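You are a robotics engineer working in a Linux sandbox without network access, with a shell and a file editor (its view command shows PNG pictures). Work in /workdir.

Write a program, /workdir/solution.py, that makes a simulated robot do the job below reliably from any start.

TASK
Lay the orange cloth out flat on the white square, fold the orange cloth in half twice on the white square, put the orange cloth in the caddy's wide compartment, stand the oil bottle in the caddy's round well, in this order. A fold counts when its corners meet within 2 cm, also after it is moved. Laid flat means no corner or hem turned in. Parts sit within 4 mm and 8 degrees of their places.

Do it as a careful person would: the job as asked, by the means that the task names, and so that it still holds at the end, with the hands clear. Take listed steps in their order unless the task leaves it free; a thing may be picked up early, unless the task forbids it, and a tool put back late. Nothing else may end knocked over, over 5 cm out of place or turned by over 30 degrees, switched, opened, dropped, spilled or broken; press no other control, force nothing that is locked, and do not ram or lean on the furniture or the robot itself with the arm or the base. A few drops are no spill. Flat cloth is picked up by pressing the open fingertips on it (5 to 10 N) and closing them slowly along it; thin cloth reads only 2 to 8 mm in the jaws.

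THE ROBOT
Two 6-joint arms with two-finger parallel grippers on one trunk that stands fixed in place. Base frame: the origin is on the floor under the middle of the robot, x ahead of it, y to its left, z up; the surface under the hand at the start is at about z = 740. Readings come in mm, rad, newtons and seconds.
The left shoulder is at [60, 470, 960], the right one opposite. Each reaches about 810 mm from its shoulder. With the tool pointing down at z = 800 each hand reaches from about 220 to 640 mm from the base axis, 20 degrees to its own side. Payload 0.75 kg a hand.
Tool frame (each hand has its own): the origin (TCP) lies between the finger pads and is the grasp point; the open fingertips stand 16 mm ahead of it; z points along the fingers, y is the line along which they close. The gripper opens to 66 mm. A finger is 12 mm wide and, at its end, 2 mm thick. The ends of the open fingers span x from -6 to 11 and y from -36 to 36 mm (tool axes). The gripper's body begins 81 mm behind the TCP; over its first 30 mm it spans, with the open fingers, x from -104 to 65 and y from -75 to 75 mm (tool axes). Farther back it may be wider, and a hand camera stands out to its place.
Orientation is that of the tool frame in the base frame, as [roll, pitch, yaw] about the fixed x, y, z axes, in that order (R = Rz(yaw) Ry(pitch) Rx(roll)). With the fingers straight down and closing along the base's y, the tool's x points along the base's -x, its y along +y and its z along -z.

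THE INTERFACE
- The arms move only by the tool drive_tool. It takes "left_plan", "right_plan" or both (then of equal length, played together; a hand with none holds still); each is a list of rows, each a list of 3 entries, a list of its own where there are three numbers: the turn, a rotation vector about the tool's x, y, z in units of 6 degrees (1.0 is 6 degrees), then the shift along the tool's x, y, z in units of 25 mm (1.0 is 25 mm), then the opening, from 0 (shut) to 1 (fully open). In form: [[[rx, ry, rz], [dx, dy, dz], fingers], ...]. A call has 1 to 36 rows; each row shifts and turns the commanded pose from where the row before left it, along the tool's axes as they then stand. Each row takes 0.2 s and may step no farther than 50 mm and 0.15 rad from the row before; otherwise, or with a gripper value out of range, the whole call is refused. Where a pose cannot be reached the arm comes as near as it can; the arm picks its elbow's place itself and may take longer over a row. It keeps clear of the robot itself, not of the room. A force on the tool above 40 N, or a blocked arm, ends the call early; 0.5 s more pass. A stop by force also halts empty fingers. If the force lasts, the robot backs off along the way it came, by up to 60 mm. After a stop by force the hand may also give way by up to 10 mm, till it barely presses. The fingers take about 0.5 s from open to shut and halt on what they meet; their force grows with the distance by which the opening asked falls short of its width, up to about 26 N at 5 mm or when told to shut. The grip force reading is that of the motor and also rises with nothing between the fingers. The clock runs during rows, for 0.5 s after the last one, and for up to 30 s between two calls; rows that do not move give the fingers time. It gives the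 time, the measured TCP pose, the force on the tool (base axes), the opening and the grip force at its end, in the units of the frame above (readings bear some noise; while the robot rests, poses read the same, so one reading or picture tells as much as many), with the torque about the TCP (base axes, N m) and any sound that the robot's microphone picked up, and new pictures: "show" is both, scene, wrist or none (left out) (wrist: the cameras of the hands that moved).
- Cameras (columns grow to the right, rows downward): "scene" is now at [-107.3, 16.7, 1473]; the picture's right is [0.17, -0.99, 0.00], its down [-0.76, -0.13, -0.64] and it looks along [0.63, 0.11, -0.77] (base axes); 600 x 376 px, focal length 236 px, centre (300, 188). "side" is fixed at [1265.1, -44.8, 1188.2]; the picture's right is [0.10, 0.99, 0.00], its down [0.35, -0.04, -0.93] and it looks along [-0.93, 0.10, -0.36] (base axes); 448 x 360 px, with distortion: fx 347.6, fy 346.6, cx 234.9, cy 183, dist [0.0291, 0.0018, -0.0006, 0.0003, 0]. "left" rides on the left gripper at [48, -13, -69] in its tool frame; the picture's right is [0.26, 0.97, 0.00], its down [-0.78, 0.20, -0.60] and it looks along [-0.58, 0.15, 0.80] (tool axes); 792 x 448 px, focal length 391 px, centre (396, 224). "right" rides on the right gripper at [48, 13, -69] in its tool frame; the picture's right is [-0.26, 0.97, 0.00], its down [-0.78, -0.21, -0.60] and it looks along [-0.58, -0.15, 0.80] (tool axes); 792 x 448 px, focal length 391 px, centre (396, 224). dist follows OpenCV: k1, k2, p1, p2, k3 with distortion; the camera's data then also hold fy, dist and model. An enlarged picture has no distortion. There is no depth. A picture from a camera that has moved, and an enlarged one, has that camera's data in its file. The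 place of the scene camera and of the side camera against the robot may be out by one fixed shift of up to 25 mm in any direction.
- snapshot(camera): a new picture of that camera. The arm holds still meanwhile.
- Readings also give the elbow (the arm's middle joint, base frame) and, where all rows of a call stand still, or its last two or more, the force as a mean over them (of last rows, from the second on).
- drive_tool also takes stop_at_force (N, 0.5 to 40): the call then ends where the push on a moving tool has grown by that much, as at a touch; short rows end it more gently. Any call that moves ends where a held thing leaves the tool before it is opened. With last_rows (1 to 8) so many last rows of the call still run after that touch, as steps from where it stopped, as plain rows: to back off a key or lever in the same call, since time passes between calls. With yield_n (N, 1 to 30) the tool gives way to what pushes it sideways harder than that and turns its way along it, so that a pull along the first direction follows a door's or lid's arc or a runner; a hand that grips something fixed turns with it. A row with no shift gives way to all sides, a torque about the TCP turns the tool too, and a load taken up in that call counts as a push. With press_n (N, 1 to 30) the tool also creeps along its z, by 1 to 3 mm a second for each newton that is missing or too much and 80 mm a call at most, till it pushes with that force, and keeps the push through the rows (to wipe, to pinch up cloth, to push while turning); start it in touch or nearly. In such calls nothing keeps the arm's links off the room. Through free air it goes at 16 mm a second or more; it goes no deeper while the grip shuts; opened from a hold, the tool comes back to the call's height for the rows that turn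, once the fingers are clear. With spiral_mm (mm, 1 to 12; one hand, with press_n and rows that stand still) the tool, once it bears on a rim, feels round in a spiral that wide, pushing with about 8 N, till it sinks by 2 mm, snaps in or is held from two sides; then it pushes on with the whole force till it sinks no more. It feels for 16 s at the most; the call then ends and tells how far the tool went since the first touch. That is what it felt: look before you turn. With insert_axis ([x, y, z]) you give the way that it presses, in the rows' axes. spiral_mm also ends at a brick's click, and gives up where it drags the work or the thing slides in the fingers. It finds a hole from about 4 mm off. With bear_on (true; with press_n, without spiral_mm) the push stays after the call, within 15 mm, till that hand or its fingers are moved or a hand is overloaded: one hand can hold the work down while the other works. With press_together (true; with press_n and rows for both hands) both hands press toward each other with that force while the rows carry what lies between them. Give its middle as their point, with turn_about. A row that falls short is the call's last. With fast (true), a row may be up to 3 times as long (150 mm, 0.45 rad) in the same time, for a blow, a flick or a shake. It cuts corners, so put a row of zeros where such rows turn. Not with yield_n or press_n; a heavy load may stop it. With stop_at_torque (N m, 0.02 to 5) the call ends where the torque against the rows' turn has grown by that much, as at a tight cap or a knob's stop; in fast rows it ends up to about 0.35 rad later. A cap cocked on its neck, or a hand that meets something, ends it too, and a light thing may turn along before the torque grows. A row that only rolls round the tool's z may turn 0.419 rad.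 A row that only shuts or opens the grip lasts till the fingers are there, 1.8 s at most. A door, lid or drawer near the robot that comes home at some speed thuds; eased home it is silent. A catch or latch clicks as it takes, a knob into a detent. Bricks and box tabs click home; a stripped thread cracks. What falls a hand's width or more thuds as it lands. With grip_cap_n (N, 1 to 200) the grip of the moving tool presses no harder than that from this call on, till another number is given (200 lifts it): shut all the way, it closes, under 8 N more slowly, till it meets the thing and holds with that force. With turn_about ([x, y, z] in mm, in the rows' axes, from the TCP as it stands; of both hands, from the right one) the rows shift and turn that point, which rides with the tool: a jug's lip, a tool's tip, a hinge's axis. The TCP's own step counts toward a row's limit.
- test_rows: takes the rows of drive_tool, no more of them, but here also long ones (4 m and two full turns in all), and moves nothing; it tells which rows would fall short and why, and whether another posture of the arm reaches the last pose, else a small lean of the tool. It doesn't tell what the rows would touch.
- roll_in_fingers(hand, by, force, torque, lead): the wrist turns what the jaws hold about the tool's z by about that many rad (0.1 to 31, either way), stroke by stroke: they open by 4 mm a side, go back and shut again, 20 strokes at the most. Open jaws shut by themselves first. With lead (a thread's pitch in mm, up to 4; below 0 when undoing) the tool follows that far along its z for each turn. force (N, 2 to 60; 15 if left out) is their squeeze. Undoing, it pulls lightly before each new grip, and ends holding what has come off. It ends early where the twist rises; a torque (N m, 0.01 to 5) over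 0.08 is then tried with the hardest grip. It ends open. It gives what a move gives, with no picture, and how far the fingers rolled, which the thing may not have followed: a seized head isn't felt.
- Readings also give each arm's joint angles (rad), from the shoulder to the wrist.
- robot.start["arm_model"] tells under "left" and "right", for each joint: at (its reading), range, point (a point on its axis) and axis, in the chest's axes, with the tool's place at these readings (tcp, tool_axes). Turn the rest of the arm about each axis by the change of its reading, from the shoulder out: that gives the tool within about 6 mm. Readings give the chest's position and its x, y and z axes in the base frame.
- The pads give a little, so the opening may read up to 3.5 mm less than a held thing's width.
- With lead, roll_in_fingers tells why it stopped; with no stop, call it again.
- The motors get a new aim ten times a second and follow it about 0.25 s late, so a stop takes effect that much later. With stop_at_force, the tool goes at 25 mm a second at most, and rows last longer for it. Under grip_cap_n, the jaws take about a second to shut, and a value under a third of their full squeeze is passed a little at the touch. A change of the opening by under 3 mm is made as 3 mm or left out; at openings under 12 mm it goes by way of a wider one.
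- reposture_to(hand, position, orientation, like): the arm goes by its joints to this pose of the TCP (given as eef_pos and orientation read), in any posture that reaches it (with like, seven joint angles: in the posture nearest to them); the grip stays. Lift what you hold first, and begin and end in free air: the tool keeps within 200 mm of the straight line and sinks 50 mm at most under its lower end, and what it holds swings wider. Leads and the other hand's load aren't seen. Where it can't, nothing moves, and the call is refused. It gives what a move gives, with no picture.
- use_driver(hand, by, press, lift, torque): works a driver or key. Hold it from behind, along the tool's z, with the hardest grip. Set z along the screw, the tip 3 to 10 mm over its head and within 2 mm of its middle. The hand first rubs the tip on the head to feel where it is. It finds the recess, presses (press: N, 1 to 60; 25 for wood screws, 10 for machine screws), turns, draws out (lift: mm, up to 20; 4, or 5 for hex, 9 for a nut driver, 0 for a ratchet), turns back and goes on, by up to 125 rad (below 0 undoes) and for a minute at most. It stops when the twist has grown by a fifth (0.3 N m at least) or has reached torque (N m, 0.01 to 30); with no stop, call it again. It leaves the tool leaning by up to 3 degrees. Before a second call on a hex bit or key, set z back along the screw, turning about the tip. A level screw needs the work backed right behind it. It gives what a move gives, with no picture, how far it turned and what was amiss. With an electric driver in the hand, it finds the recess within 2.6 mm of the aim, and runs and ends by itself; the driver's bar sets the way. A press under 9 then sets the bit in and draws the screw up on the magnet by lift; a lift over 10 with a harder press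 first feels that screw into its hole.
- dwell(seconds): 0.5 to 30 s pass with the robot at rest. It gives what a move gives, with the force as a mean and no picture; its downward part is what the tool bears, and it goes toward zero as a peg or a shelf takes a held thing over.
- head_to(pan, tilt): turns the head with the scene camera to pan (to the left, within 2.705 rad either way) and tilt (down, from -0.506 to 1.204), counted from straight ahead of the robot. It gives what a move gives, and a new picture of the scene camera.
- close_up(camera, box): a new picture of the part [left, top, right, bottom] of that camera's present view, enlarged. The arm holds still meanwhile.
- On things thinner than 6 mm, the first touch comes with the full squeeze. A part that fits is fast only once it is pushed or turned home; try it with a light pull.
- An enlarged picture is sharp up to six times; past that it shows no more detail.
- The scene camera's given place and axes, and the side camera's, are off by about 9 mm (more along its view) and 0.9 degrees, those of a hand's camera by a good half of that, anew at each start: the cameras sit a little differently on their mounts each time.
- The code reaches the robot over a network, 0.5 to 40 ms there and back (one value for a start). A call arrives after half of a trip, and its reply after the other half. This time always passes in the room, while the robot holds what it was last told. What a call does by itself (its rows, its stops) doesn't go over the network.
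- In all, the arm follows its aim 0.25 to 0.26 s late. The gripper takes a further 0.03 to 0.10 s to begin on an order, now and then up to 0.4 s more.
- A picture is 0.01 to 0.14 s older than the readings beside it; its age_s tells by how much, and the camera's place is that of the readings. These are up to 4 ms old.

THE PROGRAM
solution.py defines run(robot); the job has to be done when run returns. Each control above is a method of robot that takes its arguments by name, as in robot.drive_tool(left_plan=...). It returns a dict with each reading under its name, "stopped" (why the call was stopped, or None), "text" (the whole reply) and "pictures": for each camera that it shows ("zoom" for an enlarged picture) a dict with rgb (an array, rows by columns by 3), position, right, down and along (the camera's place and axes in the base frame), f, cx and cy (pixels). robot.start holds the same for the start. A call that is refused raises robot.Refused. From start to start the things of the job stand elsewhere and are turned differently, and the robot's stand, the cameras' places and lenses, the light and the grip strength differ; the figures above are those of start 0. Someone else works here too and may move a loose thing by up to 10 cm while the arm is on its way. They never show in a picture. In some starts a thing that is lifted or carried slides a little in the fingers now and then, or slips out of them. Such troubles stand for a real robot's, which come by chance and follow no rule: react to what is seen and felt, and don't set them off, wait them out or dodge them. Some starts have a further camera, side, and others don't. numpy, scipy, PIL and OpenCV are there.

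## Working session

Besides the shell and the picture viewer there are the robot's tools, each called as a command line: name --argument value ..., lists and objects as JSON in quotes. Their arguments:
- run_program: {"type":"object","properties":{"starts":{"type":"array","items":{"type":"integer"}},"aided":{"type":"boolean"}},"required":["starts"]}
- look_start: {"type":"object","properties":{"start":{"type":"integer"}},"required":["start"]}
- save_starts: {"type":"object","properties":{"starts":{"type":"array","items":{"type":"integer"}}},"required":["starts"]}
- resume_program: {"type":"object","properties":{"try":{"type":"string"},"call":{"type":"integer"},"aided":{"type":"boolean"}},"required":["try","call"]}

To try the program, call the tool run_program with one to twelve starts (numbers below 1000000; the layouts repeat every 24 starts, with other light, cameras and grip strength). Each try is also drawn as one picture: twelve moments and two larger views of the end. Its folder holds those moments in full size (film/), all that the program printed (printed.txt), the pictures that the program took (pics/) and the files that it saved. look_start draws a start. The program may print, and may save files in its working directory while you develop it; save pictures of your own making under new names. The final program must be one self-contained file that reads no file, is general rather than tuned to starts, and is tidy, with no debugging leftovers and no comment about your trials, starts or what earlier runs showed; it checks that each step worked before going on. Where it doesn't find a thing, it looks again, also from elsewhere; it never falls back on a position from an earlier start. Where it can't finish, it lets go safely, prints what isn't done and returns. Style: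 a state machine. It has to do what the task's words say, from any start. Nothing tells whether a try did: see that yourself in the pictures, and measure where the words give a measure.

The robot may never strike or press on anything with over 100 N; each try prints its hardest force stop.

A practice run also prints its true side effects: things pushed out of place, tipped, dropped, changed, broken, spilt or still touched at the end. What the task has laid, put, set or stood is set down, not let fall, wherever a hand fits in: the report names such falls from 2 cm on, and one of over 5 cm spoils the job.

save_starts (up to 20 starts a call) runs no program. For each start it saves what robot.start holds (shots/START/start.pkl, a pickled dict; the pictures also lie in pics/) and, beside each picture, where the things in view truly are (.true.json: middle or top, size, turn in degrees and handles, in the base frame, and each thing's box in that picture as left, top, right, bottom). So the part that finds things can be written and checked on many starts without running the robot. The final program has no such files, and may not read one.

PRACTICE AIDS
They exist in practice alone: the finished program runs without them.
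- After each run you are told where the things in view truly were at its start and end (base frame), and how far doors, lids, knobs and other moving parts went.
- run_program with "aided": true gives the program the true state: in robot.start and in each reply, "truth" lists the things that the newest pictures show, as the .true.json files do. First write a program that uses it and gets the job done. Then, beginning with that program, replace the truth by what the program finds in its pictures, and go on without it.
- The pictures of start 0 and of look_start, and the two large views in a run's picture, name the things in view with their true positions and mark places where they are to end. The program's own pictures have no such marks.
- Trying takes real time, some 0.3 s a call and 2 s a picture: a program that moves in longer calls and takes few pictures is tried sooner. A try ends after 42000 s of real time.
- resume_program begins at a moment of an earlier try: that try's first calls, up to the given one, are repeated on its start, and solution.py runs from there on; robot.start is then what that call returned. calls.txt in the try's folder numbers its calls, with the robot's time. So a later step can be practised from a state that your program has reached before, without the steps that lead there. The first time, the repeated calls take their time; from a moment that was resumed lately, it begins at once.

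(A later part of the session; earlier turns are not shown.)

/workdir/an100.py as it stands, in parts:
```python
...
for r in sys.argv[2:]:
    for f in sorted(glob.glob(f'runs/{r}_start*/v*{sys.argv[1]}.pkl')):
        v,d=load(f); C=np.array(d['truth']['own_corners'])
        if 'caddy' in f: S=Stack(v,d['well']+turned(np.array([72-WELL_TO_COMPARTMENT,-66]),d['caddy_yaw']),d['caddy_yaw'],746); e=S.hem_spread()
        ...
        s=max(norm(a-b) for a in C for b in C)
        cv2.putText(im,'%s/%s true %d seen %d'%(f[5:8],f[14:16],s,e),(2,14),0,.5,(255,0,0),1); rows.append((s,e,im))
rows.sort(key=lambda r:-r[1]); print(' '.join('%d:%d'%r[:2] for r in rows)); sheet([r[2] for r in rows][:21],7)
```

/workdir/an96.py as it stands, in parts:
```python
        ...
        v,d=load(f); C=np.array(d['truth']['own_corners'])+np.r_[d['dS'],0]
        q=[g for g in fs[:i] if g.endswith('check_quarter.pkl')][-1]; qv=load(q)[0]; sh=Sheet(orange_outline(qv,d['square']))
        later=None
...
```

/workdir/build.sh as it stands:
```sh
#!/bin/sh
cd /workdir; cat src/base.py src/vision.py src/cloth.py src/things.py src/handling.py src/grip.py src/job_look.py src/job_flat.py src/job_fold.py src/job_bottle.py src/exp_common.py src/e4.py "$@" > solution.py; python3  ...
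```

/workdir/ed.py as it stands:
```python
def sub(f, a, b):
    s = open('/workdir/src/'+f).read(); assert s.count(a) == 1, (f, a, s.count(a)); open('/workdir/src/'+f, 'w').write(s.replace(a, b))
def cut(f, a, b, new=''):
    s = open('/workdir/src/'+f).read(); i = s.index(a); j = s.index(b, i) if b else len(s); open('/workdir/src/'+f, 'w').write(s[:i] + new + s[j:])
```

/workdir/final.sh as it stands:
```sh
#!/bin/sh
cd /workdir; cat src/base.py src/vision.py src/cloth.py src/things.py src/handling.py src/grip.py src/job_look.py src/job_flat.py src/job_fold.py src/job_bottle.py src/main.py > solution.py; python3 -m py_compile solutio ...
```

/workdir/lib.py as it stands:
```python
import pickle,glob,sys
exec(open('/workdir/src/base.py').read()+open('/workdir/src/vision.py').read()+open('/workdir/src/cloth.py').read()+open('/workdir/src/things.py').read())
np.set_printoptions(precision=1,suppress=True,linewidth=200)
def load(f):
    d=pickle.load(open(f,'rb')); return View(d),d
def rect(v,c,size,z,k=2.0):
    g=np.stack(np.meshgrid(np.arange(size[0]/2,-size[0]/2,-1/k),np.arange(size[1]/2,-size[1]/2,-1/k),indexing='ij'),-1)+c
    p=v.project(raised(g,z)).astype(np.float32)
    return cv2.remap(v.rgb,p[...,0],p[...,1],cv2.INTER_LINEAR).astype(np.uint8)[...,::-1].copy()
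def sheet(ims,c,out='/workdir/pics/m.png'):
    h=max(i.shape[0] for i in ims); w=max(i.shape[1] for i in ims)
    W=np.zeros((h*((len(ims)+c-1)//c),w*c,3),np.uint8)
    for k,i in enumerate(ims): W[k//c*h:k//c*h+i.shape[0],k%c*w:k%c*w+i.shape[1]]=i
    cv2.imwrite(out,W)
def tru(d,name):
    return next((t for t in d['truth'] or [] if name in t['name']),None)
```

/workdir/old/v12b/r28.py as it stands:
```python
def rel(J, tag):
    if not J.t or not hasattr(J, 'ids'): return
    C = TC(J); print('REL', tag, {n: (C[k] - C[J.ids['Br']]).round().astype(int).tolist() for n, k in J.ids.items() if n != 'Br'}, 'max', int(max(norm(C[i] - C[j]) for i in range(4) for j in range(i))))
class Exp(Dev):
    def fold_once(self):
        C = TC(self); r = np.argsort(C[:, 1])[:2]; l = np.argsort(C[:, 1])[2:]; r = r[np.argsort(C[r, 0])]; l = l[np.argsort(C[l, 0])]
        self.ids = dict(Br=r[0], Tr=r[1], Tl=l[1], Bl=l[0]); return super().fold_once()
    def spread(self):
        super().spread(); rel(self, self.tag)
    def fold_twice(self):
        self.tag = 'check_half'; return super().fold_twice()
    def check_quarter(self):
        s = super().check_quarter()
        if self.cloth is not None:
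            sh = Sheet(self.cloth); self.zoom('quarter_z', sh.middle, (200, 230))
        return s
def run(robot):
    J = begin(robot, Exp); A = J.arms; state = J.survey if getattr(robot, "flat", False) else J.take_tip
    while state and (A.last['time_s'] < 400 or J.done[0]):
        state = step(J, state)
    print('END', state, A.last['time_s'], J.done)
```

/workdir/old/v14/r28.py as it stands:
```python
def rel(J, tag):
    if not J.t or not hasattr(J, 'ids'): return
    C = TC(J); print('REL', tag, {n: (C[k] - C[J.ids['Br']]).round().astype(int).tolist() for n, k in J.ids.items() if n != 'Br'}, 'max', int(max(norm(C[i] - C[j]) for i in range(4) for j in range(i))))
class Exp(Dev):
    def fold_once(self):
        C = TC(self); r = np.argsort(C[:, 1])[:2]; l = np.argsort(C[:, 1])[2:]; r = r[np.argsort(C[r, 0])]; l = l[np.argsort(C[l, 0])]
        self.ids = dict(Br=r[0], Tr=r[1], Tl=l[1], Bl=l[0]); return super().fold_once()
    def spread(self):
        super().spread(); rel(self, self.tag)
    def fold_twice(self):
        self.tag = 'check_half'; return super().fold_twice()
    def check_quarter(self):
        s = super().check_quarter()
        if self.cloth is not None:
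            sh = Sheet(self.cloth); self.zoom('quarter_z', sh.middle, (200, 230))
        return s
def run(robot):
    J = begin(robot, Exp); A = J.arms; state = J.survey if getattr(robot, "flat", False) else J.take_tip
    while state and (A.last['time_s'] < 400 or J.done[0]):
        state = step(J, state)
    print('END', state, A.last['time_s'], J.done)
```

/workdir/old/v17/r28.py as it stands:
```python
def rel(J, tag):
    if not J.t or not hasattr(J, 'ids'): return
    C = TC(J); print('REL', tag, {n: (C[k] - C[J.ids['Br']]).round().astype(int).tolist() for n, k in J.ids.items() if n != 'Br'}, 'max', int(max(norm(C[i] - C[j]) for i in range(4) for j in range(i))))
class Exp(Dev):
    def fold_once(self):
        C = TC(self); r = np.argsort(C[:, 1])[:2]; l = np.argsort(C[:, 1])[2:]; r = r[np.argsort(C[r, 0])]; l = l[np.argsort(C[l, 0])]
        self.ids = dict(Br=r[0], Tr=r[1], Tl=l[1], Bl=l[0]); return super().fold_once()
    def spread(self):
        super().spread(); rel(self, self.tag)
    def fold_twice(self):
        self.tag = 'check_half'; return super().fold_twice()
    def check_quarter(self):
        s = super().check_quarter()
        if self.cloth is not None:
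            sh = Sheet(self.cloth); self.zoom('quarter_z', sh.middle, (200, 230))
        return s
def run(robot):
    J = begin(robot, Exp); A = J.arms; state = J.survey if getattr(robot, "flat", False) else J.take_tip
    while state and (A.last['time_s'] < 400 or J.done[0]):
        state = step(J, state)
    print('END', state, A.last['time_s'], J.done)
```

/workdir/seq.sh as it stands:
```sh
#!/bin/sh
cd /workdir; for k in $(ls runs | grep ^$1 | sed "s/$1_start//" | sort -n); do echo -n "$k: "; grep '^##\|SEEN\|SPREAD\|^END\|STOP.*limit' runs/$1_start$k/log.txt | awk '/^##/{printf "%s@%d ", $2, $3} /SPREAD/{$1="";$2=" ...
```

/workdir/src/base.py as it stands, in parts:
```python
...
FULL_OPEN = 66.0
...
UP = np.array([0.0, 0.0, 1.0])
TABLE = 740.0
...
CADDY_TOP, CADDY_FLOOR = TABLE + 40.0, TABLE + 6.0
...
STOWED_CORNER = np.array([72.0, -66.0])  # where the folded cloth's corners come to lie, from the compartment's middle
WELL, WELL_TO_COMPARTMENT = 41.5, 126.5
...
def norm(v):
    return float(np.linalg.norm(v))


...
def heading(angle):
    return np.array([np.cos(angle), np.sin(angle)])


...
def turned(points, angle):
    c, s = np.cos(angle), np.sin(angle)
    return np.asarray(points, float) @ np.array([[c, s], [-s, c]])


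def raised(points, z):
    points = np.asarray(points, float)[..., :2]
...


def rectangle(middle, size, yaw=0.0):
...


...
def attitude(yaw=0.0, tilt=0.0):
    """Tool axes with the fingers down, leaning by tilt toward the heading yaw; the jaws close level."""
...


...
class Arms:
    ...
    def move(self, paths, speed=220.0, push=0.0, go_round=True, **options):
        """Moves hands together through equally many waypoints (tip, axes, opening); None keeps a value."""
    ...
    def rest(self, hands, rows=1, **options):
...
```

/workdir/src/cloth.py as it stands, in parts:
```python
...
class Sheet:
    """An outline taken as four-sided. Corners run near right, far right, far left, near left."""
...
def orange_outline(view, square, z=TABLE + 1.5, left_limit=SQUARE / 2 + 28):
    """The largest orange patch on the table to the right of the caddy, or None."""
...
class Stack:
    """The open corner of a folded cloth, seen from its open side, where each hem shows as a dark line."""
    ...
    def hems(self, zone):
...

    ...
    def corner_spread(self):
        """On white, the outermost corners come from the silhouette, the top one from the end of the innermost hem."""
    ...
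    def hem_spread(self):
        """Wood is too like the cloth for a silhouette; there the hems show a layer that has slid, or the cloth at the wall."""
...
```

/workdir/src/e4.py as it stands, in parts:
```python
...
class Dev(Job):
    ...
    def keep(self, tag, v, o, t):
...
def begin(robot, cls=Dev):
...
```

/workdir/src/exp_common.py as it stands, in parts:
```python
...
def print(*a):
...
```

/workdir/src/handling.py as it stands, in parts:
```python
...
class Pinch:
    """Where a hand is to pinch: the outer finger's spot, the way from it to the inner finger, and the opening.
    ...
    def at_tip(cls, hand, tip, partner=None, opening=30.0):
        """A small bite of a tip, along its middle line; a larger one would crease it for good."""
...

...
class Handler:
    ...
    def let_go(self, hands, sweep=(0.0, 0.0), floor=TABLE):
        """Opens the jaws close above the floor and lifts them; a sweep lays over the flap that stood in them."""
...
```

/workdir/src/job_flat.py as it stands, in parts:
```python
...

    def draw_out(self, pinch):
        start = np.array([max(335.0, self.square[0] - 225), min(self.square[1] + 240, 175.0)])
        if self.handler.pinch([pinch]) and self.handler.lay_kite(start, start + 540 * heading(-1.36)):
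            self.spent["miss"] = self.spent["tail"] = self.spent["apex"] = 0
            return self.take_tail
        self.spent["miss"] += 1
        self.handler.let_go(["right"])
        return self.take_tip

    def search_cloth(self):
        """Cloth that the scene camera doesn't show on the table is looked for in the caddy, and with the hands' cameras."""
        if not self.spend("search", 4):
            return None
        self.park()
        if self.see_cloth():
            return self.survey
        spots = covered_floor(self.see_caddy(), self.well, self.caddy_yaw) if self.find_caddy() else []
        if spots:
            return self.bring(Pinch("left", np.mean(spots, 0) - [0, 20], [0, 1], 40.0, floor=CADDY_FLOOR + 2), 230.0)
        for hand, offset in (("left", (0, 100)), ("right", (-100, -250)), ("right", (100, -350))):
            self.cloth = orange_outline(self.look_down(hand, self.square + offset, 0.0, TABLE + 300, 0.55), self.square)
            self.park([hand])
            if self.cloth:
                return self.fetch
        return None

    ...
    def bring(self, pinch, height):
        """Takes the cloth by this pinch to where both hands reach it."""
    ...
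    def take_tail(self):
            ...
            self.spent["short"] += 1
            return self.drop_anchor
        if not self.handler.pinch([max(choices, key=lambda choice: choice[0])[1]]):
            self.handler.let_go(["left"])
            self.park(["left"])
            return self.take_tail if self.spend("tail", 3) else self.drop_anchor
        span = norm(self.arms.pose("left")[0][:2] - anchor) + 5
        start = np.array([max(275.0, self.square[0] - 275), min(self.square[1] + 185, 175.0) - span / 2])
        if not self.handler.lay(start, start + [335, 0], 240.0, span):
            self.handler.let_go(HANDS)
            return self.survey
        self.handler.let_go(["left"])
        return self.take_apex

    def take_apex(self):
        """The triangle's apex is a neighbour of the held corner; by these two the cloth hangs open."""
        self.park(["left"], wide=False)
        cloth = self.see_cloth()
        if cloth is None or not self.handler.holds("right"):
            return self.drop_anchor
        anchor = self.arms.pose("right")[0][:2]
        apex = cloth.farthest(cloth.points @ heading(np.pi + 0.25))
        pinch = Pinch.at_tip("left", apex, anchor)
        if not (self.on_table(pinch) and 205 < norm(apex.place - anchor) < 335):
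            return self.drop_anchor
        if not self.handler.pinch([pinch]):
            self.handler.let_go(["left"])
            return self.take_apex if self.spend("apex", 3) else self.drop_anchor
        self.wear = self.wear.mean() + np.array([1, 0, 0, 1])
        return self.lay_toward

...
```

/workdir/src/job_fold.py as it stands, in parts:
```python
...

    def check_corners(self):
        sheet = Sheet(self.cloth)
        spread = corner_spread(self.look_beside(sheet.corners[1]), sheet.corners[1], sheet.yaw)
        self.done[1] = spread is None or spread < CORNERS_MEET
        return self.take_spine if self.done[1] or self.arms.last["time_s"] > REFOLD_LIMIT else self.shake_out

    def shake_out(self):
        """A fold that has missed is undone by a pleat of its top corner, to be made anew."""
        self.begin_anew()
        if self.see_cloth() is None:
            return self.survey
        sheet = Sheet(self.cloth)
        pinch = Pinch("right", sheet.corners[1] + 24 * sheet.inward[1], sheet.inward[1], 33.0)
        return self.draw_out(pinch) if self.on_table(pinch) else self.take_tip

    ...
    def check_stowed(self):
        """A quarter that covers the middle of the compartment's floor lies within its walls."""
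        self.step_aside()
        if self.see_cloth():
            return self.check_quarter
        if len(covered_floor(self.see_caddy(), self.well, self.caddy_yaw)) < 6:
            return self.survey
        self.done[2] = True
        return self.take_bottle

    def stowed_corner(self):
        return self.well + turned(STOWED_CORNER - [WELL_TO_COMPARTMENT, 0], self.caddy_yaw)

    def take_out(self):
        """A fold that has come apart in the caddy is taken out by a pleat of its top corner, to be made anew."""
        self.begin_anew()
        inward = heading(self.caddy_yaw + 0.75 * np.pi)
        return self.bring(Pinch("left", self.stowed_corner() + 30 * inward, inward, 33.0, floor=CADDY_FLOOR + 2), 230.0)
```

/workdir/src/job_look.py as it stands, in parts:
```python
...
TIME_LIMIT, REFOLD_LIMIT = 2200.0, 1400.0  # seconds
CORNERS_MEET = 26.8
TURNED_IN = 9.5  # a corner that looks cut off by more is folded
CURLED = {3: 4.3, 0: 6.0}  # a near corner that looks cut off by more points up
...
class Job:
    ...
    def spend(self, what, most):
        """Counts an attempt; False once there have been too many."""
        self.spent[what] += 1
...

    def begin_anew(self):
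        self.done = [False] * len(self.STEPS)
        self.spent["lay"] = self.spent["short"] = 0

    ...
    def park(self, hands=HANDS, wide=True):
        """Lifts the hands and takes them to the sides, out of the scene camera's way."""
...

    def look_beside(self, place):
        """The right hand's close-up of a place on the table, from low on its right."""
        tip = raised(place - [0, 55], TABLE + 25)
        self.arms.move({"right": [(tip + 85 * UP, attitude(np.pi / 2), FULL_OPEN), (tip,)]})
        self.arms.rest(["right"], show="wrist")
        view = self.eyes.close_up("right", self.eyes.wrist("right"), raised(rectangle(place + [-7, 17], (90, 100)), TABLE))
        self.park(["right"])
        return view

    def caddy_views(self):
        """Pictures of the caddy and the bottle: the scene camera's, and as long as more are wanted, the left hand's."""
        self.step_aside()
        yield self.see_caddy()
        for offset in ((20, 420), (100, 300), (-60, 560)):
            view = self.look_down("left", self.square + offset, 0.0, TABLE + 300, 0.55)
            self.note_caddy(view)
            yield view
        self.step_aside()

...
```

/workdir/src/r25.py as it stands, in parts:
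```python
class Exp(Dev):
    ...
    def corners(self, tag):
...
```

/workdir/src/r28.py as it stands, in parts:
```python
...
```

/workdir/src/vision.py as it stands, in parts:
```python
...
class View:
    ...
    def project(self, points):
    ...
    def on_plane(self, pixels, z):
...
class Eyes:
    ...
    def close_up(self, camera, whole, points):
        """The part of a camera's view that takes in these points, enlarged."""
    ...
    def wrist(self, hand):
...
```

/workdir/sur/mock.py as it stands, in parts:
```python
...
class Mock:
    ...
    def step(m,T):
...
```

```bash
cd /workdir; cat > /tmp/e.py <<'EOF'
import sys; sys.path.insert(0,'/workdir')
from ed import *
sub('job_look.py','CORNERS_MEET = 26.8\n','CORNERS_MEET = (18.5, 18.5, 20.5, 23.5)  # how far apart they may look, at the first and at later folds\n')
sub('job_look.py','self.spent["lay"] = self.spent["short"] = 0','self.spent["lay"] = self.spent["short"] = self.spent["blunt"] = 0')
cut('job_look.py','    def look_beside(self, place):','    def caddy_views','''    def look_beside(self, hand, corner, yaw, floor, back, height):
        """A hand's close-up of the folded cloth's corners, from low on their right."""
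        tip = raised(corner - [0, back], floor + height)
        self.arms.move({hand: [(tip + (60 + 1.5 * height) * UP, attitude(np.pi / 2), FULL_OPEN), (tip,)]})
        self.arms.rest([hand], show="wrist")
        view = self.eyes.close_up(hand, self.eyes.wrist(hand), raised(rectangle(corner + [-7, 17], (90, 100)), floor))
        return Stack(view, corner, yaw, floor)

''')
cut('job_fold.py','    def check_corners(self):','    def shake_out','''    def judge_fold(self, spread):
        """Notes whether the corners meet. True if they don't, and there is time to fold anew."""
        self.done[1] = spread < CORNERS_MEET[min(self.spent["refold"], len(CORNERS_MEET) - 1)]
        self.spent["refold"] += not self.done[1]
        return not self.done[1] and self.arms.last["time_s"] < REFOLD_LIMIT

    def check_corners(self):
        sheet = Sheet(self.cloth)
        stack = self.look_beside("right", sheet.corners[1], sheet.yaw, TABLE, 55.0, 25.0)
        self.park(["right"])
        return self.shake_out if self.judge_fold(stack.corner_spread()) else self.take_spine

''')
cut('job_fold.py','        self.done[2] = True\n',None,'''        self.done[2] = True
        return self.check_layers if self.done[1] else self.take_bottle

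    def check_layers(self):
        """A fold that has come apart in the caddy is taken out by a pleat of its top corner, to be made anew."""
        corner = self.well + turned(STOWED_CORNER - [WELL_TO_COMPARTMENT, 0], self.caddy_yaw)
        if not self.judge_fold(self.look_beside("left", corner, self.caddy_yaw, CADDY_FLOOR, 46.0, 50.0).hem_spread()):
            return self.take_bottle
        self.begin_anew()
        inward = heading(self.caddy_yaw + 0.75 * np.pi)
        return self.bring(Pinch("left", corner + 30 * inward, inward, 33.0, floor=CADDY_FLOOR + 2), 230.0)
''')
cut('job_flat.py','    def draw_out(self, pinch):','    def search_cloth','''    def draw_out(self, pinch):
        return self.lay_kite if self.handler.pinch([pinch]) else self.miss_tip

    def miss_tip(self):
        self.spent["miss"] += 1
        self.handler.let_go(["right"])
        return self.take_tip

    def lay_kite(self):
        self.park(["left"])
        start = np.array([max(335.0, self.square[0] - 225), min(self.square[1] + 240, 175.0)])
        if not self.handler.lay_kite(start, start + 540 * heading(-1.36)):
            return self.miss_tip
        self.spent["miss"] = self.spent["tail"] = self.spent["apex"] = 0
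        return self.take_tail

''')
sub('job_flat.py','start + [335, 0], 240.0, span):','start + [335, 0], 227.0, span, slack=15.0):')
sub('job_flat.py','''        pinch = Pinch.at_tip("left", apex, anchor)
''','''        if apex.angle > 1.95 and self.spend("blunt", 2):
            return self.lay_kite  # a pinch would crease an apex that is turned in for good
        pinch = Pinch.at_tip("left", apex, anchor)
''')
EOF
python3 /tmp/e.py; grep -n "def move" -A45 src/base.py | head -80
```

```text
310:    def move(self, paths, speed=220.0, push=0.0, go_round=True, **options):
311-        """Moves hands together through equally many waypoints (tip, axes, opening); None keeps a value."""
312-        now = {hand: (*self.aim(hand), self.opening[hand]) for hand in paths}
313-        tracks = {hand: [] for hand in paths}
314-        for points in zip(*paths.values()):
315-            goals, turns, count = {}, {}, 1.0
316-            for hand, point in zip(paths, points):
317-                tip, axes, opening = (old if new is None else new
318-                                      for old, new in zip(now[hand], (*point, None, None)))
319-                tip = tip - unit(tip - SHOULDER[hand]) * max(0.0, norm(tip - SHOULDER[hand]) - TIP_REACH)
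320-                turns[hand] = swing, twist = swing_and_twist(hand, now[hand][:2], (tip, within_reach(hand, tip, axes)), go_round)
321-                goals[hand] = tip, spin(swing) @ now[hand][1] @ spin(twist * UP), opening
322-                count = max(count, norm(tip - now[hand][0]) / (0.2 * speed), norm(np.append(*turns[hand])) / 0.135)
323-            for share in np.linspace(0, 1, int(np.ceil(count - 1e-6)) + 1)[1:]:
324-                for hand in paths:
325-                    tip = now[hand][0] + share * (goals[hand][0] - now[hand][0])
326-                    swing, twist = turns[hand]
327-                    axes = within_reach(hand, tip, spin(share * swing) @ now[hand][1] @ spin(share * twist * UP))
328-                    opening = goals[hand][2]
329-                    if opening > 12:
330-                        opening = max(12.0, now[hand][2] + share * (opening - now[hand][2]))
331-                    tracks[hand].append((tip, axes, opening, push))
332-            now = goals
333-        return self.play(tracks, **options)
334-
335-    def rest(self, hands, rows=1, **options):
336-        return self.play({hand: [(*self.aim(hand), self.opening[hand], 0.0)] * rows for hand in hands}, **options)
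```

```bash
cd /workdir; cat > src/r46.py <<'EOF'
class Exp5(Exp):
    def look_beside(self, hand, corner, yaw, floor, back, height):
        cu = self.eyes.close_up
        def spy(*a):
            v = cu(*a); self.keep('corner_w0' if hand == 'right' else 'caddy_w0', v, None, self.t); return v
        self.eyes.close_up = spy
        try: return super().look_beside(hand, corner, yaw, floor, back, height)
        finally: self.eyes.close_up = cu
    def judge_fold(self, spread):
        print('   SEEN', spread); return super().judge_fold(spread)
    def check_quarter(self):
        return Dev.check_quarter(self)
def run(robot):
    J = begin(robot, Exp5); A = J.arms; state = J.survey if getattr(robot, "flat", False) else J.take_tip
    while state and (A.last['time_s'] < 560 or J.done[0]):
        state = step(J, state)
    print('END', state, A.last['time_s'], J.done)
EOF
./build.sh src/r28.py src/r46.py; timeout 280 python3 sur/mock.py 3 2>&1 | tail -5; grep '^##' sur/out3/log.txt | awk '{printf "%s ",$2}'
```

```text
find_square take_tip lay_kite take_tail drop_anchor take_tip lay_kite take_tail take_apex lay_kite take_tail take_apex lay_toward survey take_hem lay_away survey take_hem lay_toward survey take_hem lay_away survey take_tip lay_kite take_tail take_apex lay_toward survey take_hem lay_away survey take_tip lay_kite take_tail take_apex lay_toward survey take_tip lay_kite take_tail drop_anchor take_tip lay_kite take_tail drop_anchor take_tip lay_kite take_tail drop_anchor take_tip lay_kite 
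```

```bash
cd /workdir; timeout 280 python3 sur/mock.py 3 flat 2>&1 | tail -5; grep '^##\|SEEN' sur/out3/log.txt | awk '{printf "%s ",$2}'; python3 -m pyflakes solution.py 2>/dev/null | head
```

```text
done 3 567.4999999999939 261
find_square survey smooth_corners survey fold_once fold_twice pat_corner check_quarter check_corners 7.0400639201643616 take_spine check_quarter take_spine check_quarter take_spine check_quarter take_spine check_quarter take_spine check_quarter take_spine check_quarter take_spine check_quarter take_spine check_quarter take_spine shake_out lay_kite take_tail drop_anchor take_tip lay_kite take_tail drop_anchor take_tip lay_kite take_tail drop_anchor take_tip lay_kite take_tail take_apex lay_toward survey smooth_corners survey smooth_corners survey take_hem lay_away survey smooth_corners survey fold_once fold_twice pat_corner check_quarter check_corners 7.0178344238090995 take_spine check_quarter take_spine check_quarter take_spine check_quarter take_spine check_quarter survey take_tip lay_kite take_tail drop_anchor take_tip lay_kite take_tail drop_anchor take_tip lay_kite take_tail drop_anchor take_tip lay_kite take_tail take_apex lay_toward 
```

run_program --starts '[84,85,86,87,88,89,90,91,92,93,94,95]' --aided true

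```text
start 84: the program ran to its end; ended at 564 s after 351 calls; force stops 0; side effects: none; picture: runs/066_start84/film.png
truly, at the start (base frame, mm): orange cloth middle [587.0, -316.0, 760.0], its own corners [[631.0, -327.0, 741.0], [594.0, -217.0, 741.0], [642.0, -306.0, 763.0], [489.0, -402.0, 741.0]], 22% lying open; white square top [600.0, 10.0, 740.0], turned -90.0 degrees; caddy's wide compartment top [575.0, 340.0, 746.0], turned -90.0 degrees; brown oil bottle middle [567.0, 528.0, 797.0], turned -84.0 degrees; wooden care caddy middle [600.0, 340.0, 760.0], turned -90.0 degrees
truly, at the end (base frame, mm): orange cloth middle [554.0, -2.0, 742.0], its own corners [[419.0, -163.0, 741.0], [704.0, -151.0, 741.0], [699.0, 160.0, 741.0], [407.0, 142.0, 741.0]], 100% lying open; white square top [600.0, 10.0, 740.0], turned -90.0 degrees; caddy's wide compartment top [575.0, 340.0, 746.0], turned -90.0 degrees; brown oil bottle middle [567.0, 528.0, 797.0], turned -84.0 degrees; wooden care caddy middle [600.0, 340.0, 760.0], turned -90.0 degrees; unit legs leaflet middle [637.0, 70.0, 558.0], turned -90.0 degrees; cutlery insert leaflet middle [831.0, 70.0, 558.0], turned -90.0 degrees

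start 85: the program ran to its end; ended at 565 s after 365 calls; force stops 0; side effects: ck cloth is still touched; picture: runs/066_start85/film.png
truly, at the start (base frame, mm): orange cloth middle [493.0, -355.0, 760.0], its own corners [[526.0, -351.0, 741.0], [468.0, -251.0, 741.0], [531.0, -281.0, 757.0], [457.0, -427.0, 773.0]], 24% lying open; white square top [550.0, 10.0, 740.0], turned -90.0 degrees; caddy's wide compartment top [525.0, 340.0, 746.0], turned -90.0 degrees; brown oil bottle middle [532.0, 502.0, 797.0], turned -74.0 degrees
truly, at the end (base frame, mm): orange cloth middle [570.0, 41.0, 755.0], its own corners [[566.0, 125.0, 761.0], [614.0, 173.0, 742.0], [554.0, 93.0, 763.0], [586.0, -101.0, 768.0]], 33% lying open; white square top [550.0, 10.0, 740.0], turned -90.0 degrees; caddy's wide compartment top [525.0, 340.0, 746.0], turned -90.0 degrees; brown oil bottle middle [532.0, 502.0, 797.0], turned -74.0 degrees; wooden care caddy middle [550.0, 340.0, 760.0], turned -90.0 degrees; cutlery insert leaflet middle [781.0, 70.0, 558.0], turned -90.0 degrees

start 86: the program ran to its end; ended at 570 s after 363 calls; force stops 0; side effects: none; picture: runs/066_start86/film.png
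truly, at the start (base frame, mm): orange cloth middle [504.0, -298.0, 760.0], its own corners [[549.0, -288.0, 741.0], [474.0, -231.0, 741.0], [510.0, -263.0, 827.0], [447.0, -435.0, 742.0]], 25% lying open; white square top [500.0, 10.0, 740.0], turned -90.0 degrees; caddy's wide compartment top [475.0, 340.0, 746.0], turned -90.0 degrees; brown oil bottle middle [491.0, 498.0, 797.0], turned -75.0 degrees; wooden care caddy middle [500.0, 340.0, 760.0], turned -90.0 degrees
truly, at the end (base frame, mm): orange cloth middle [476.0, -5.0, 742.0], its own corners [[630.0, 135.0, 741.0], [620.0, -142.0, 758.0], [323.0, -151.0, 741.0], [346.0, 128.0, 741.0]], 95% lying open; white square top [500.0, 10.0, 740.0], turned -90.0 degrees; caddy's wide compartment top [475.0, 340.0, 746.0], turned -90.0 degrees; brown oil bottle middle [491.0, 498.0, 797.0], turned -75.0 degrees; wooden care caddy middle [500.0, 340.0, 760.0], turned -90.0 degrees

start 87: the program ran to its end; ended at 607 s after 382 calls; force stops 0; side effects: none; picture: runs/066_start87/film.png
truly, at the start (base frame, mm): orange cloth middle [441.0, -340.0, 759.0], its own corners [[483.0, -342.0, 741.0], [429.0, -242.0, 741.0], [504.0, -328.0, 779.0], [363.0, -446.0, 741.0]], 21% lying open; white square top [400.0, 10.0, 740.0], turned -90.0 degrees; caddy's wide compartment top [375.0, 340.0, 746.0], turned -90.0 degrees; brown oil bottle middle [386.0, 507.0, 797.0], turned -117.0 degrees; wooden care caddy middle [400.0, 340.0, 760.0], turned -90.0 degrees
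truly, at the end (base frame, mm): orange cloth middle [371.0, 18.0, 748.0], its own corners [[448.0, -111.0, 746.0], [370.0, -146.0, 741.0], [435.0, 94.0, 745.0], [438.0, 195.0, 741.0]], 51% lying open; white square top [400.0, 10.0, 740.0], turned -90.0 degrees; caddy's wide compartment top [375.0, 340.0, 746.0], turned -90.0 degrees; brown oil bottle middle [386.0, 507.0, 797.0], turned -117.0 degrees

start 88: the program ran to its end; ended at 535 s after 341 calls; force stops 0; side effects: none; picture: runs/066_start88/film.png
truly, at the start (base frame, mm): orange cloth middle [589.0, -334.0, 760.0], its own corners [[631.0, -364.0, 741.0], [603.0, -247.0, 741.0], [615.0, -323.0, 783.0], [540.0, -448.0, 741.0]], 23% lying open; white square top [550.0, 60.0, 740.0], turned -90.0 degrees; caddy's wide compartment top [525.0, 390.0, 746.0], turned -90.0 degrees; brown oil bottle middle [527.0, 564.0, 797.0], turned -109.0 degrees; wooden care caddy middle [550.0, 390.0, 760.0], turned -90.0 degrees
truly, at the end (base frame, mm): orange cloth middle [521.0, 382.0, 750.0], its own corners [[586.0, 299.0, 753.0], [586.0, 302.0, 755.0], [583.0, 305.0, 747.0], [583.0, 301.0, 752.0]], 26% lying open; white square top [550.0, 60.0, 740.0], turned -90.0 degrees; caddy's wide compartment top [525.0, 390.0, 746.0], turned -90.0 degrees; brown oil bottle middle [652.0, 390.0, 803.0], turned -129.0 degrees

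start 89: the program ran to its end; ended at 259 s after 165 calls; force stops 0; side effects: none; picture: runs/066_start89/film.png
truly, at the start (base frame, mm): orange cloth middle [538.0, -324.0, 764.0], its own corners [[587.0, -335.0, 741.0], [550.0, -237.0, 742.0], [578.0, -316.0, 785.0], [541.0, -432.0, 741.0]], 20% lying open; white square top [500.0, 10.0, 740.0], turned -90.0 degrees; caddy's wide compartment top [475.0, 340.0, 746.0], turned -90.0 degrees; brown oil bottle middle [453.0, 524.0, 797.0], turned -104.0 degrees; wooden care caddy middle [500.0, 340.0, 760.0], turned -90.0 degrees
truly, at the end (base frame, mm): orange cloth middle [472.0, 347.0, 750.0], its own corners [[556.0, 287.0, 753.0], [548.0, 281.0, 753.0], [550.0, 281.0, 756.0], [553.0, 286.0, 747.0]], 26% lying open; white square top [500.0, 10.0, 740.0], turned -90.0 degrees; caddy's wide compartment top [475.0, 340.0, 746.0], turned -90.0 degrees; brown oil bottle middle [602.0, 340.0, 803.0], turned -125.0 degrees

start 90: the program ran to its end; ended at 566 s after 353 calls; force stops 0; side effects: ck cloth is still touched; picture: runs/066_start90/film.png
truly, at the start (base frame, mm): orange cloth middle [565.0, -332.0, 758.0], its own corners [[610.0, -333.0, 741.0], [553.0, -245.0, 741.0], [634.0, -325.0, 766.0], [493.0, -448.0, 741.0]], 23% lying open; white square top [600.0, 10.0, 740.0], turned -90.0 degrees; caddy's wide compartment top [575.0, 340.0, 746.0], turned -90.0 degrees; brown oil bottle middle [566.0, 513.0, 797.0], turned -103.0 degrees
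truly, at the end (base frame, mm): orange cloth middle [465.0, 5.0, 746.0], its own corners [[309.0, 139.0, 741.0], [580.0, 161.0, 793.0], [597.0, -120.0, 777.0], [342.0, -155.0, 741.0]], 96% lying open; white square top [600.0, 10.0, 740.0], turned -90.0 degrees; caddy's wide compartment top [575.0, 340.0, 746.0], turned -90.0 degrees; brown oil bottle middle [566.0, 513.0, 797.0], turned -103.0 degrees; wooden care caddy middle [600.0, 340.0, 760.0], turned -90.0 degrees

start 91: the program ran to its end; ended at 227 s after 145 calls; force stops 0; side effects: none; picture: runs/066_start91/film.png
truly, at the start (base frame, mm): orange cloth middle [531.0, -298.0, 762.0], its own corners [[578.0, -292.0, 741.0], [515.0, -211.0, 741.0], [568.0, -253.0, 747.0], [506.0, -415.0, 741.0]], 23% lying open; white square top [500.0, 10.0, 740.0], turned -90.0 degrees; caddy's wide compartment top [475.0, 340.0, 746.0], turned -90.0 degrees; brown oil bottle middle [506.0, 515.0, 797.0], turned -98.0 degrees; wooden care caddy middle [500.0, 340.0, 760.0], turned -90.0 degrees
truly, at the end (base frame, mm): orange cloth middle [474.0, 337.0, 750.0], its own corners [[543.0, 262.0, 748.0], [545.0, 263.0, 759.0], [546.0, 265.0, 747.0], [546.0, 267.0, 749.0]], 26% lying open; white square top [500.0, 10.0, 740.0], turned -90.0 degrees; caddy's wide compartment top [475.0, 340.0, 746.0], turned -90.0 degrees; brown oil bottle middle [602.0, 340.0, 803.0], turned -117.0 degrees

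start 92: the program ran to its end; ended at 320 s after 205 calls; force stops 0; side effects: none; picture: runs/066_start92/film.png
truly, at the start (base frame, mm): orange cloth middle [537.0, -344.0, 764.0], its own corners [[583.0, -349.0, 741.0], [553.0, -247.0, 741.0], [600.0, -309.0, 781.0], [504.0, -446.0, 741.0]], 20% lying open; white square top [550.0, 60.0, 740.0], turned -90.0 degrees; caddy's wide compartment top [525.0, 390.0, 746.0], turned -90.0 degrees; brown oil bottle middle [501.0, 539.0, 797.0], turned -88.0 degrees
truly, at the end (base frame, mm): orange cloth middle [520.0, 403.0, 750.0], its own corners [[596.0, 328.0, 754.0], [599.0, 335.0, 750.0], [591.0, 335.0, 747.0], [599.0, 342.0, 753.0]], 27% lying open; white square top [550.0, 60.0, 740.0], turned -90.0 degrees; caddy's wide compartment top [525.0, 390.0, 746.0], turned -90.0 degrees; brown oil bottle middle [652.0, 391.0, 803.0], turned -109.0 degrees

start 93: the program ran to its end; ended at 463 s after 300 calls; force stops 0; side effects: none; picture: runs/066_start93/film.png
truly, at the start (base frame, mm): orange cloth middle [429.0, -349.0, 761.0], its own corners [[471.0, -359.0, 741.0], [425.0, -254.0, 741.0], [488.0, -318.0, 756.0], [384.0, -456.0, 743.0]], 19% lying open; white square top [400.0, 10.0, 740.0], turned -90.0 degrees; caddy's wide compartment top [375.0, 340.0, 746.0], turned -90.0 degrees; brown oil bottle middle [368.0, 504.0, 797.0], turned -94.0 degrees; wooden care caddy middle [400.0, 340.0, 760.0], turned -90.0 degrees
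truly, at the end (base frame, mm): orange cloth middle [373.0, 347.0, 750.0], its own corners [[450.0, 276.0, 752.0], [449.0, 277.0, 748.0], [449.0, 280.0, 747.0], [451.0, 281.0, 757.0]], 26% lying open; white square top [400.0, 10.0, 740.0], turned -90.0 degrees; caddy's wide compartment top [375.0, 340.0, 746.0], turned -90.0 degrees; brown oil bottle middle [502.0, 341.0, 803.0], turned -117.0 degrees; wooden care caddy middle [400.0, 340.0, 760.0], turned -90.0 degrees

start 94: the program ran to its end; ended at 494 s after 310 calls; force stops 0; side effects: none; picture: runs/066_start94/film.png
truly, at the start (base frame, mm): orange cloth middle [500.0, -410.0, 763.0], its own corners [[546.0, -429.0, 741.0], [493.0, -331.0, 741.0], [545.0, -390.0, 782.0], [486.0, -514.0, 741.0]], 20% lying open; white square top [500.0, 10.0, 740.0], turned -90.0 degrees; caddy's wide compartment top [475.0, 340.0, 746.0], turned -90.0 degrees; brown oil bottle middle [510.0, 513.0, 797.0], turned -81.0 degrees; wooden care caddy middle [500.0, 340.0, 760.0], turned -90.0 degrees
truly, at the end (base frame, mm): orange cloth middle [475.0, 332.0, 750.0], its own corners [[549.0, 255.0, 750.0], [546.0, 258.0, 752.0], [539.0, 260.0, 747.0], [542.0, 257.0, 749.0]], 26% lying open; white square top [500.0, 10.0, 740.0], turned -90.0 degrees; caddy's wide compartment top [475.0, 340.0, 746.0], turned -90.0 degrees; brown oil bottle middle [602.0, 341.0, 803.0], turned -101.0 degrees

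start 95: the program ran to its end; ended at 561 s after 360 calls; force stops 0; side effects: ck cloth is still touched; picture: runs/066_start95/film.png
truly, at the start (base frame, mm): orange cloth middle [555.0, -325.0, 757.0], its own corners [[602.0, -328.0, 741.0], [532.0, -244.0, 741.0], [492.0, -267.0, 744.0], [532.0, -482.0, 741.0]], 27% lying open; white square top [600.0, 10.0, 740.0], turned -90.0 degrees; caddy's wide compartment top [575.0, 340.0, 746.0], turned -90.0 degrees; brown oil bottle middle [587.0, 497.0, 797.0], turned -94.0 degrees
truly, at the end (base frame, mm): orange cloth middle [591.0, 20.0, 748.0], its own corners [[449.0, -3.0, 783.0], [653.0, -162.0, 743.0], [508.0, 45.0, 741.0], [612.0, 219.0, 756.0]], 60% lying open; white square top [600.0, 10.0, 740.0], turned -90.0 degrees; caddy's wide compartment top [575.0, 340.0, 746.0], turned -90.0 degrees; brown oil bottle middle [587.0, 497.0, 797.0], turned -94.0 degrees; wooden care caddy middle [600.0, 340.0, 760.0], turned -90.0 degrees
```

```bash
cd /workdir; ./seq.sh 066 | grep '^[0-9][0-9]:' | sed 's/lay_kite@[0-9]*/k/g; s/fold_twice@[0-9]* //g; s/pat_corner@[0-9]* //g; s/drop_anchor@[0-9]*/drop/g'
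```

```text
84: tip@18 k t apex@55 TOW hem@88 AWAY smooth@116 tug@134 tug@144 fold_once@153 [5,17,290,293,294,297] quarter@199 [6,8,10,10,14,17] check@199 SEEN23 shake_out@206 k t apex@242 TOW smooth@266 hem@279 AWAY smooth@301 fold_once@319 [5,11,308,311,311,314] quarter@364 [10,13,15,28,29,29] check@364 SEEN26 shake_out@371 k t drop tip@392 k t drop tip@416 k t apex@456 TOW smooth@480 smooth@492 hem@505 AWAY smooth@528 smooth@537 hem@546 AWAY END
85: tip@19 k t drop tip@39 k t apex@80 TOW hem@110 tip@110 k t apex@146 k t apex@177 k t apex@207 TOW hem@231 AWAY smooth@253 smooth@272 fold_once@281 [3,8,310,312,318,320] quarter@326 [4,11,15,16,18,19] check@326 SEEN22 shake_out@333 k t drop tip@353 k t drop tip@374 k t drop tip@393 k t apex@428 k t apex@465 k t apex@496 TOW hem@519 tip@519 k t apex@554 END
86: tip@20 k t drop tip@41 k t apex@75 TOW hem@99 AWAY smooth@121 tug@129 fold_once@138 [6,6,305,310,311,316] quarter@181 [4,6,9,10,12,14] check@181 SEEN13 spine@188 stow_cloth@198 stowed@207 [6,29,47,50,75,79] [6,29,47,50,75,79] layers@210 SEEN23 tip@234 k t apex@271 TOW smooth@296 hem@307 AWAY smooth@327 fold_once@335 [19,21,282,292,298,308] quarter@380 [9,15,15,18,25,28] check@380 SEEN27 shake_out@387 k t drop tip@413 k t drop tip@433 k t drop tip@457 k t apex@492 TOW smooth@517 hem@535 AWAY smooth@555 END
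87: tip@19 k t drop tip@40 k t drop tip@60 k t apex@95 TOW hem@119 AWAY smooth@139 tug@157 fold_once@166 [5,10,292,294,295,297] quarter@211 [8,8,9,11,14,15] check@211 SEEN18 spine@218 stow_cloth@228 stowed@236 [8,8,8,9,12,17] [8,8,8,9,12,17] layers@239 SEEN35 tip@257 k t apex@293 TOW tip@316 k t apex@352 TOW smooth@381 hem@393 AWAY smooth@415 fold_once@423 [7,9,305,307,308,310] quarter@468 [5,6,6,8,9,9] check@468 SEEN8 spine@475 quarter@487 [5,6,6,7,9,9] spine@490 quarter@502 [5,6,6,7,9,9] spine@506 quarter@517 [5,6,6,8,9,9] spine@521 quarter@533 [5,6,6,8,9,9] spine@536 quarter@548 [5,6,6,8,9,10] spine@552 quarter@564 [5,6,6,8,9,10] spine@567 stow_cloth@578 stowed@587 [3,7,8,17,18,23] [3,7,8,17,18,23] layers@589 SEEN38 END
88: tip@19 k t apex@62 k t apex@96 k t apex@126 TOW hem@152 AWAY smooth@183 smooth@201 hem@210 AWAY smooth@230 smooth@248 hem@257 AWAY smooth@279 smooth@297 hem@297 AWAY smooth@318 smooth@336 hem@349 TOW smooth@369 tug@378 fold_once@388 [5,22,305,305,314,314] quarter@433 [3,5,7,8,9,9] check@433 SEEN12 spine@440 quarter@452 [2,5,7,9,9,10] spine@456 quarter@467 [2,5,7,8,10,10] spine@471 stow_cloth@481 stowed@490 [3,3,4,6,9,9] [3,3,4,6,9,9] layers@493 SEEN10 bottle@497 carry_bottle@511 insert_bottle@522 leave_bottle@529 bottle@532 END
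89: tip@20 miss_tip@33 tip@35 k t drop tip@56 k t apex@91 TOW hem@114 AWAY smooth@135 fold_once@143 [6,8,291,292,295,296] quarter@187 [5,6,7,7,9,9] check@187 SEEN8 spine@194 stow_cloth@204 stowed@213 [3,6,9,9,10,10] [3,6,9,9,10,10] layers@216 SEEN14 bottle@220 carry_bottle@234 insert_bottle@246 leave_bottle@253 bottle@256 END
90: tip@19 k t drop tip@42 k t drop tip@66 k t apex@105 TOW smooth@133 smooth@145 hem@158 TOW smooth@179 hem@198 AWAY smooth@223 fold_once@232 [5,9,302,304,304,306] quarter@277 [3,8,9,20,23,23] check@277 SEEN27 shake_out@284 k t apex@319 k t apex@350 TOW smooth@375 hem@384 AWAY smooth@404 tug@413 fold_once@423 [17,20,284,290,293,299] quarter@469 [9,13,14,22,23,23] check@469 SEEN28 shake_out@476 k t apex@511 TOW smooth@539 smooth@549 hem@558 END
91: tip@19 k t apex@55 TOW hem@82 AWAY smooth@102 fold_once@111 [4,11,310,313,314,317] quarter@157 [3,3,5,9,11,12] check@157 SEEN15 spine@164 stow_cloth@174 stowed@183 [3,5,5,10,11,12] [3,5,5,10,11,12] layers@185 SEEN7 bottle@190 carry_bottle@203 insert_bottle@214 leave_bottle@221 bottle@224 END
92: tip@19 miss_tip@31 tip@33 k t apex@68 TOW hem@93 TOW smooth@115 hem@133 AWAY smooth@154 tug@162 fold_once@172 [12,17,287,295,296,304] quarter@218 [4,9,12,12,13,17] check@218 SEEN15 spine@225 quarter@236 [4,9,12,12,13,17] spine@240 quarter@251 [5,9,12,13,13,18] spine@255 stow_cloth@265 stowed@274 [7,8,8,11,12,14] [7,8,8,11,12,14] layers@276 SEEN12 bottle@281 carry_bottle@294 insert_bottle@307 leave_bottle@314 bottle@317 END
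93: tip@19 miss_tip@31 tip@33 k t drop tip@60 miss_tip@73 tip@74 k t drop tip@96 k t drop tip@116 k t apex@151 TOW hem@176 TOW hem@202 TOW smooth@228 smooth@246 hem@254 AWAY smooth@275 smooth@292 hem@305 AWAY smooth@330 tug@338 fold_once@348 [1,10,291,291,295,295] quarter@394 [3,4,5,9,11,13] check@394 SEEN15 spine@401 stow_cloth@411 stowed@419 [3,4,6,7,10,10] [3,4,6,7,10,10] layers@422 SEEN7 bottle@426 carry_bottle@439 insert_bottle@451 leave_bottle@457 bottle@460 END
94: tip@19 miss_tip@32 tip@34 k t drop tip@54 k t apex@89 TOW hem@114 TOW smooth@140 tug@158 fold_once@167 [9,13,287,290,291,294] quarter@211 [5,5,7,8,12,12] check@211 SEEN12 spine@218 stow_cloth@228 stowed@237 [6,7,7,9,15,16] [6,7,7,9,15,16] layers@239 SEEN19 tip@258 k t apex@294 TOW smooth@316 smooth@329 hem@342 AWAY smooth@362 fold_once@381 [7,8,305,307,308,310] quarter@425 [4,6,7,9,10,12] check@425 SEEN10 spine@432 stow_cloth@442 stowed@451 [4,5,5,6,9,11] [4,5,5,6,9,11] layers@454 SEEN0 bottle@458 carry_bottle@471 insert_bottle@482 leave_bottle@488 bottle@492 END
95: tip@18 miss_tip@34 tip@36 miss_tip@48 tip@50 miss_tip@63 tip@65 miss_tip@77 tip@79 miss_tip@91 tip@93 miss_tip@105 tip@107 miss_tip@120 tip@121 miss_tip@134 tip@136 miss_tip@150 tip@151 miss_tip@165 tip@167 k t apex@211 TOW hem@239 AWAY smooth@263 tug@272 fold_once@282 [7,12,288,295,296,303] quarter@327 [10,11,11,12,17,22] check@327 SEEN20 shake_out@334 k t apex@370 TOW smooth@401 hem@414 TOW smooth@434 tug@453 fold_once@463 [5,14,307,308,311,312] quarter@508 [7,7,8,17,19,20] check@508 SEEN27 shake_out@515 k t apex@551 END
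```

```bash
cd /workdir; cat > an103.py <<'EOF'
# an103.py RUNS: the verifier's views (square and caddy) with truth and hems
from lib import *
rows=[]
for r in sys.argv[1:]:
  for D in sorted(glob.glob(f'runs/{r}_start*/')):
    fs=sorted(glob.glob(D+'v*.pkl'),key=lambda f:int(f[len(D)+1:].split('_')[0]))
    for k,f in enumerate(fs):
        if not f.endswith('_w0.pkl'): continue
        v,d=load(f); C=np.array(d['truth']['own_corners'])+np.r_[d['dS'],0]
        if 'caddy' in f: c=d['well']+turned(np.array([72-WELL_TO_COMPARTMENT,-66]),d['caddy_yaw']); yaw=d['caddy_yaw']; fl=746; S=Stack(v,c,yaw,fl); e=S.hem_spread()
        else:
            q=[g for g in fs[:k] if g.endswith('check_quarter.pkl')][-1]; sh=Sheet(orange_outline(load(q)[0],d['square'])); c=sh.corners[1]; yaw=sh.yaw; fl=740; S=Stack(v,c,yaw,fl); e=S.corner_spread()
        i=np.ascontiguousarray(np.clip(S.rgb*200/np.percentile(S.rgb,90),0,255).astype(np.uint8)[...,::-1])
        for h in S.hems(S.in_view): i[tuple(((h+30)*4).round().astype(int).T)]=i[tuple(((h+30)*4).round().astype(int).T)]*.6+[0,100,0]
        im=np.ascontiguousarray(cv2.resize(i[:,::-1],None,fx=.7,fy=.7,interpolation=cv2.INTER_AREA))
        for p in C:
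            g=turned(v.on_plane(v.project(p),fl+4)-c,-yaw)*[-1,1]; u=(int((60-g[1])*2.8),int((g[0]+30)*2.8)); cv2.circle(im,u,2,(255,0,0),-1); cv2.putText(im,'%d'%(p[2]-fl),(u[0]+3,u[1]),0,.35,(255,0,0),1)
        s=max(norm(a-b) for a in C for b in C)
        cv2.putText(im,'%s/%s true %d seen %d'%(D[14:-1],f[len(D)+1:][:2],s,e),(2,14),0,.5,(255,0,0),1); rows.append(('caddy' in f,-e,im))
rows.sort(key=lambda r:r[:2]); sheet([r[2] for r in rows if -r[1]>13],6)
EOF
python3 an103.py 066
```

```text
(no output)
```

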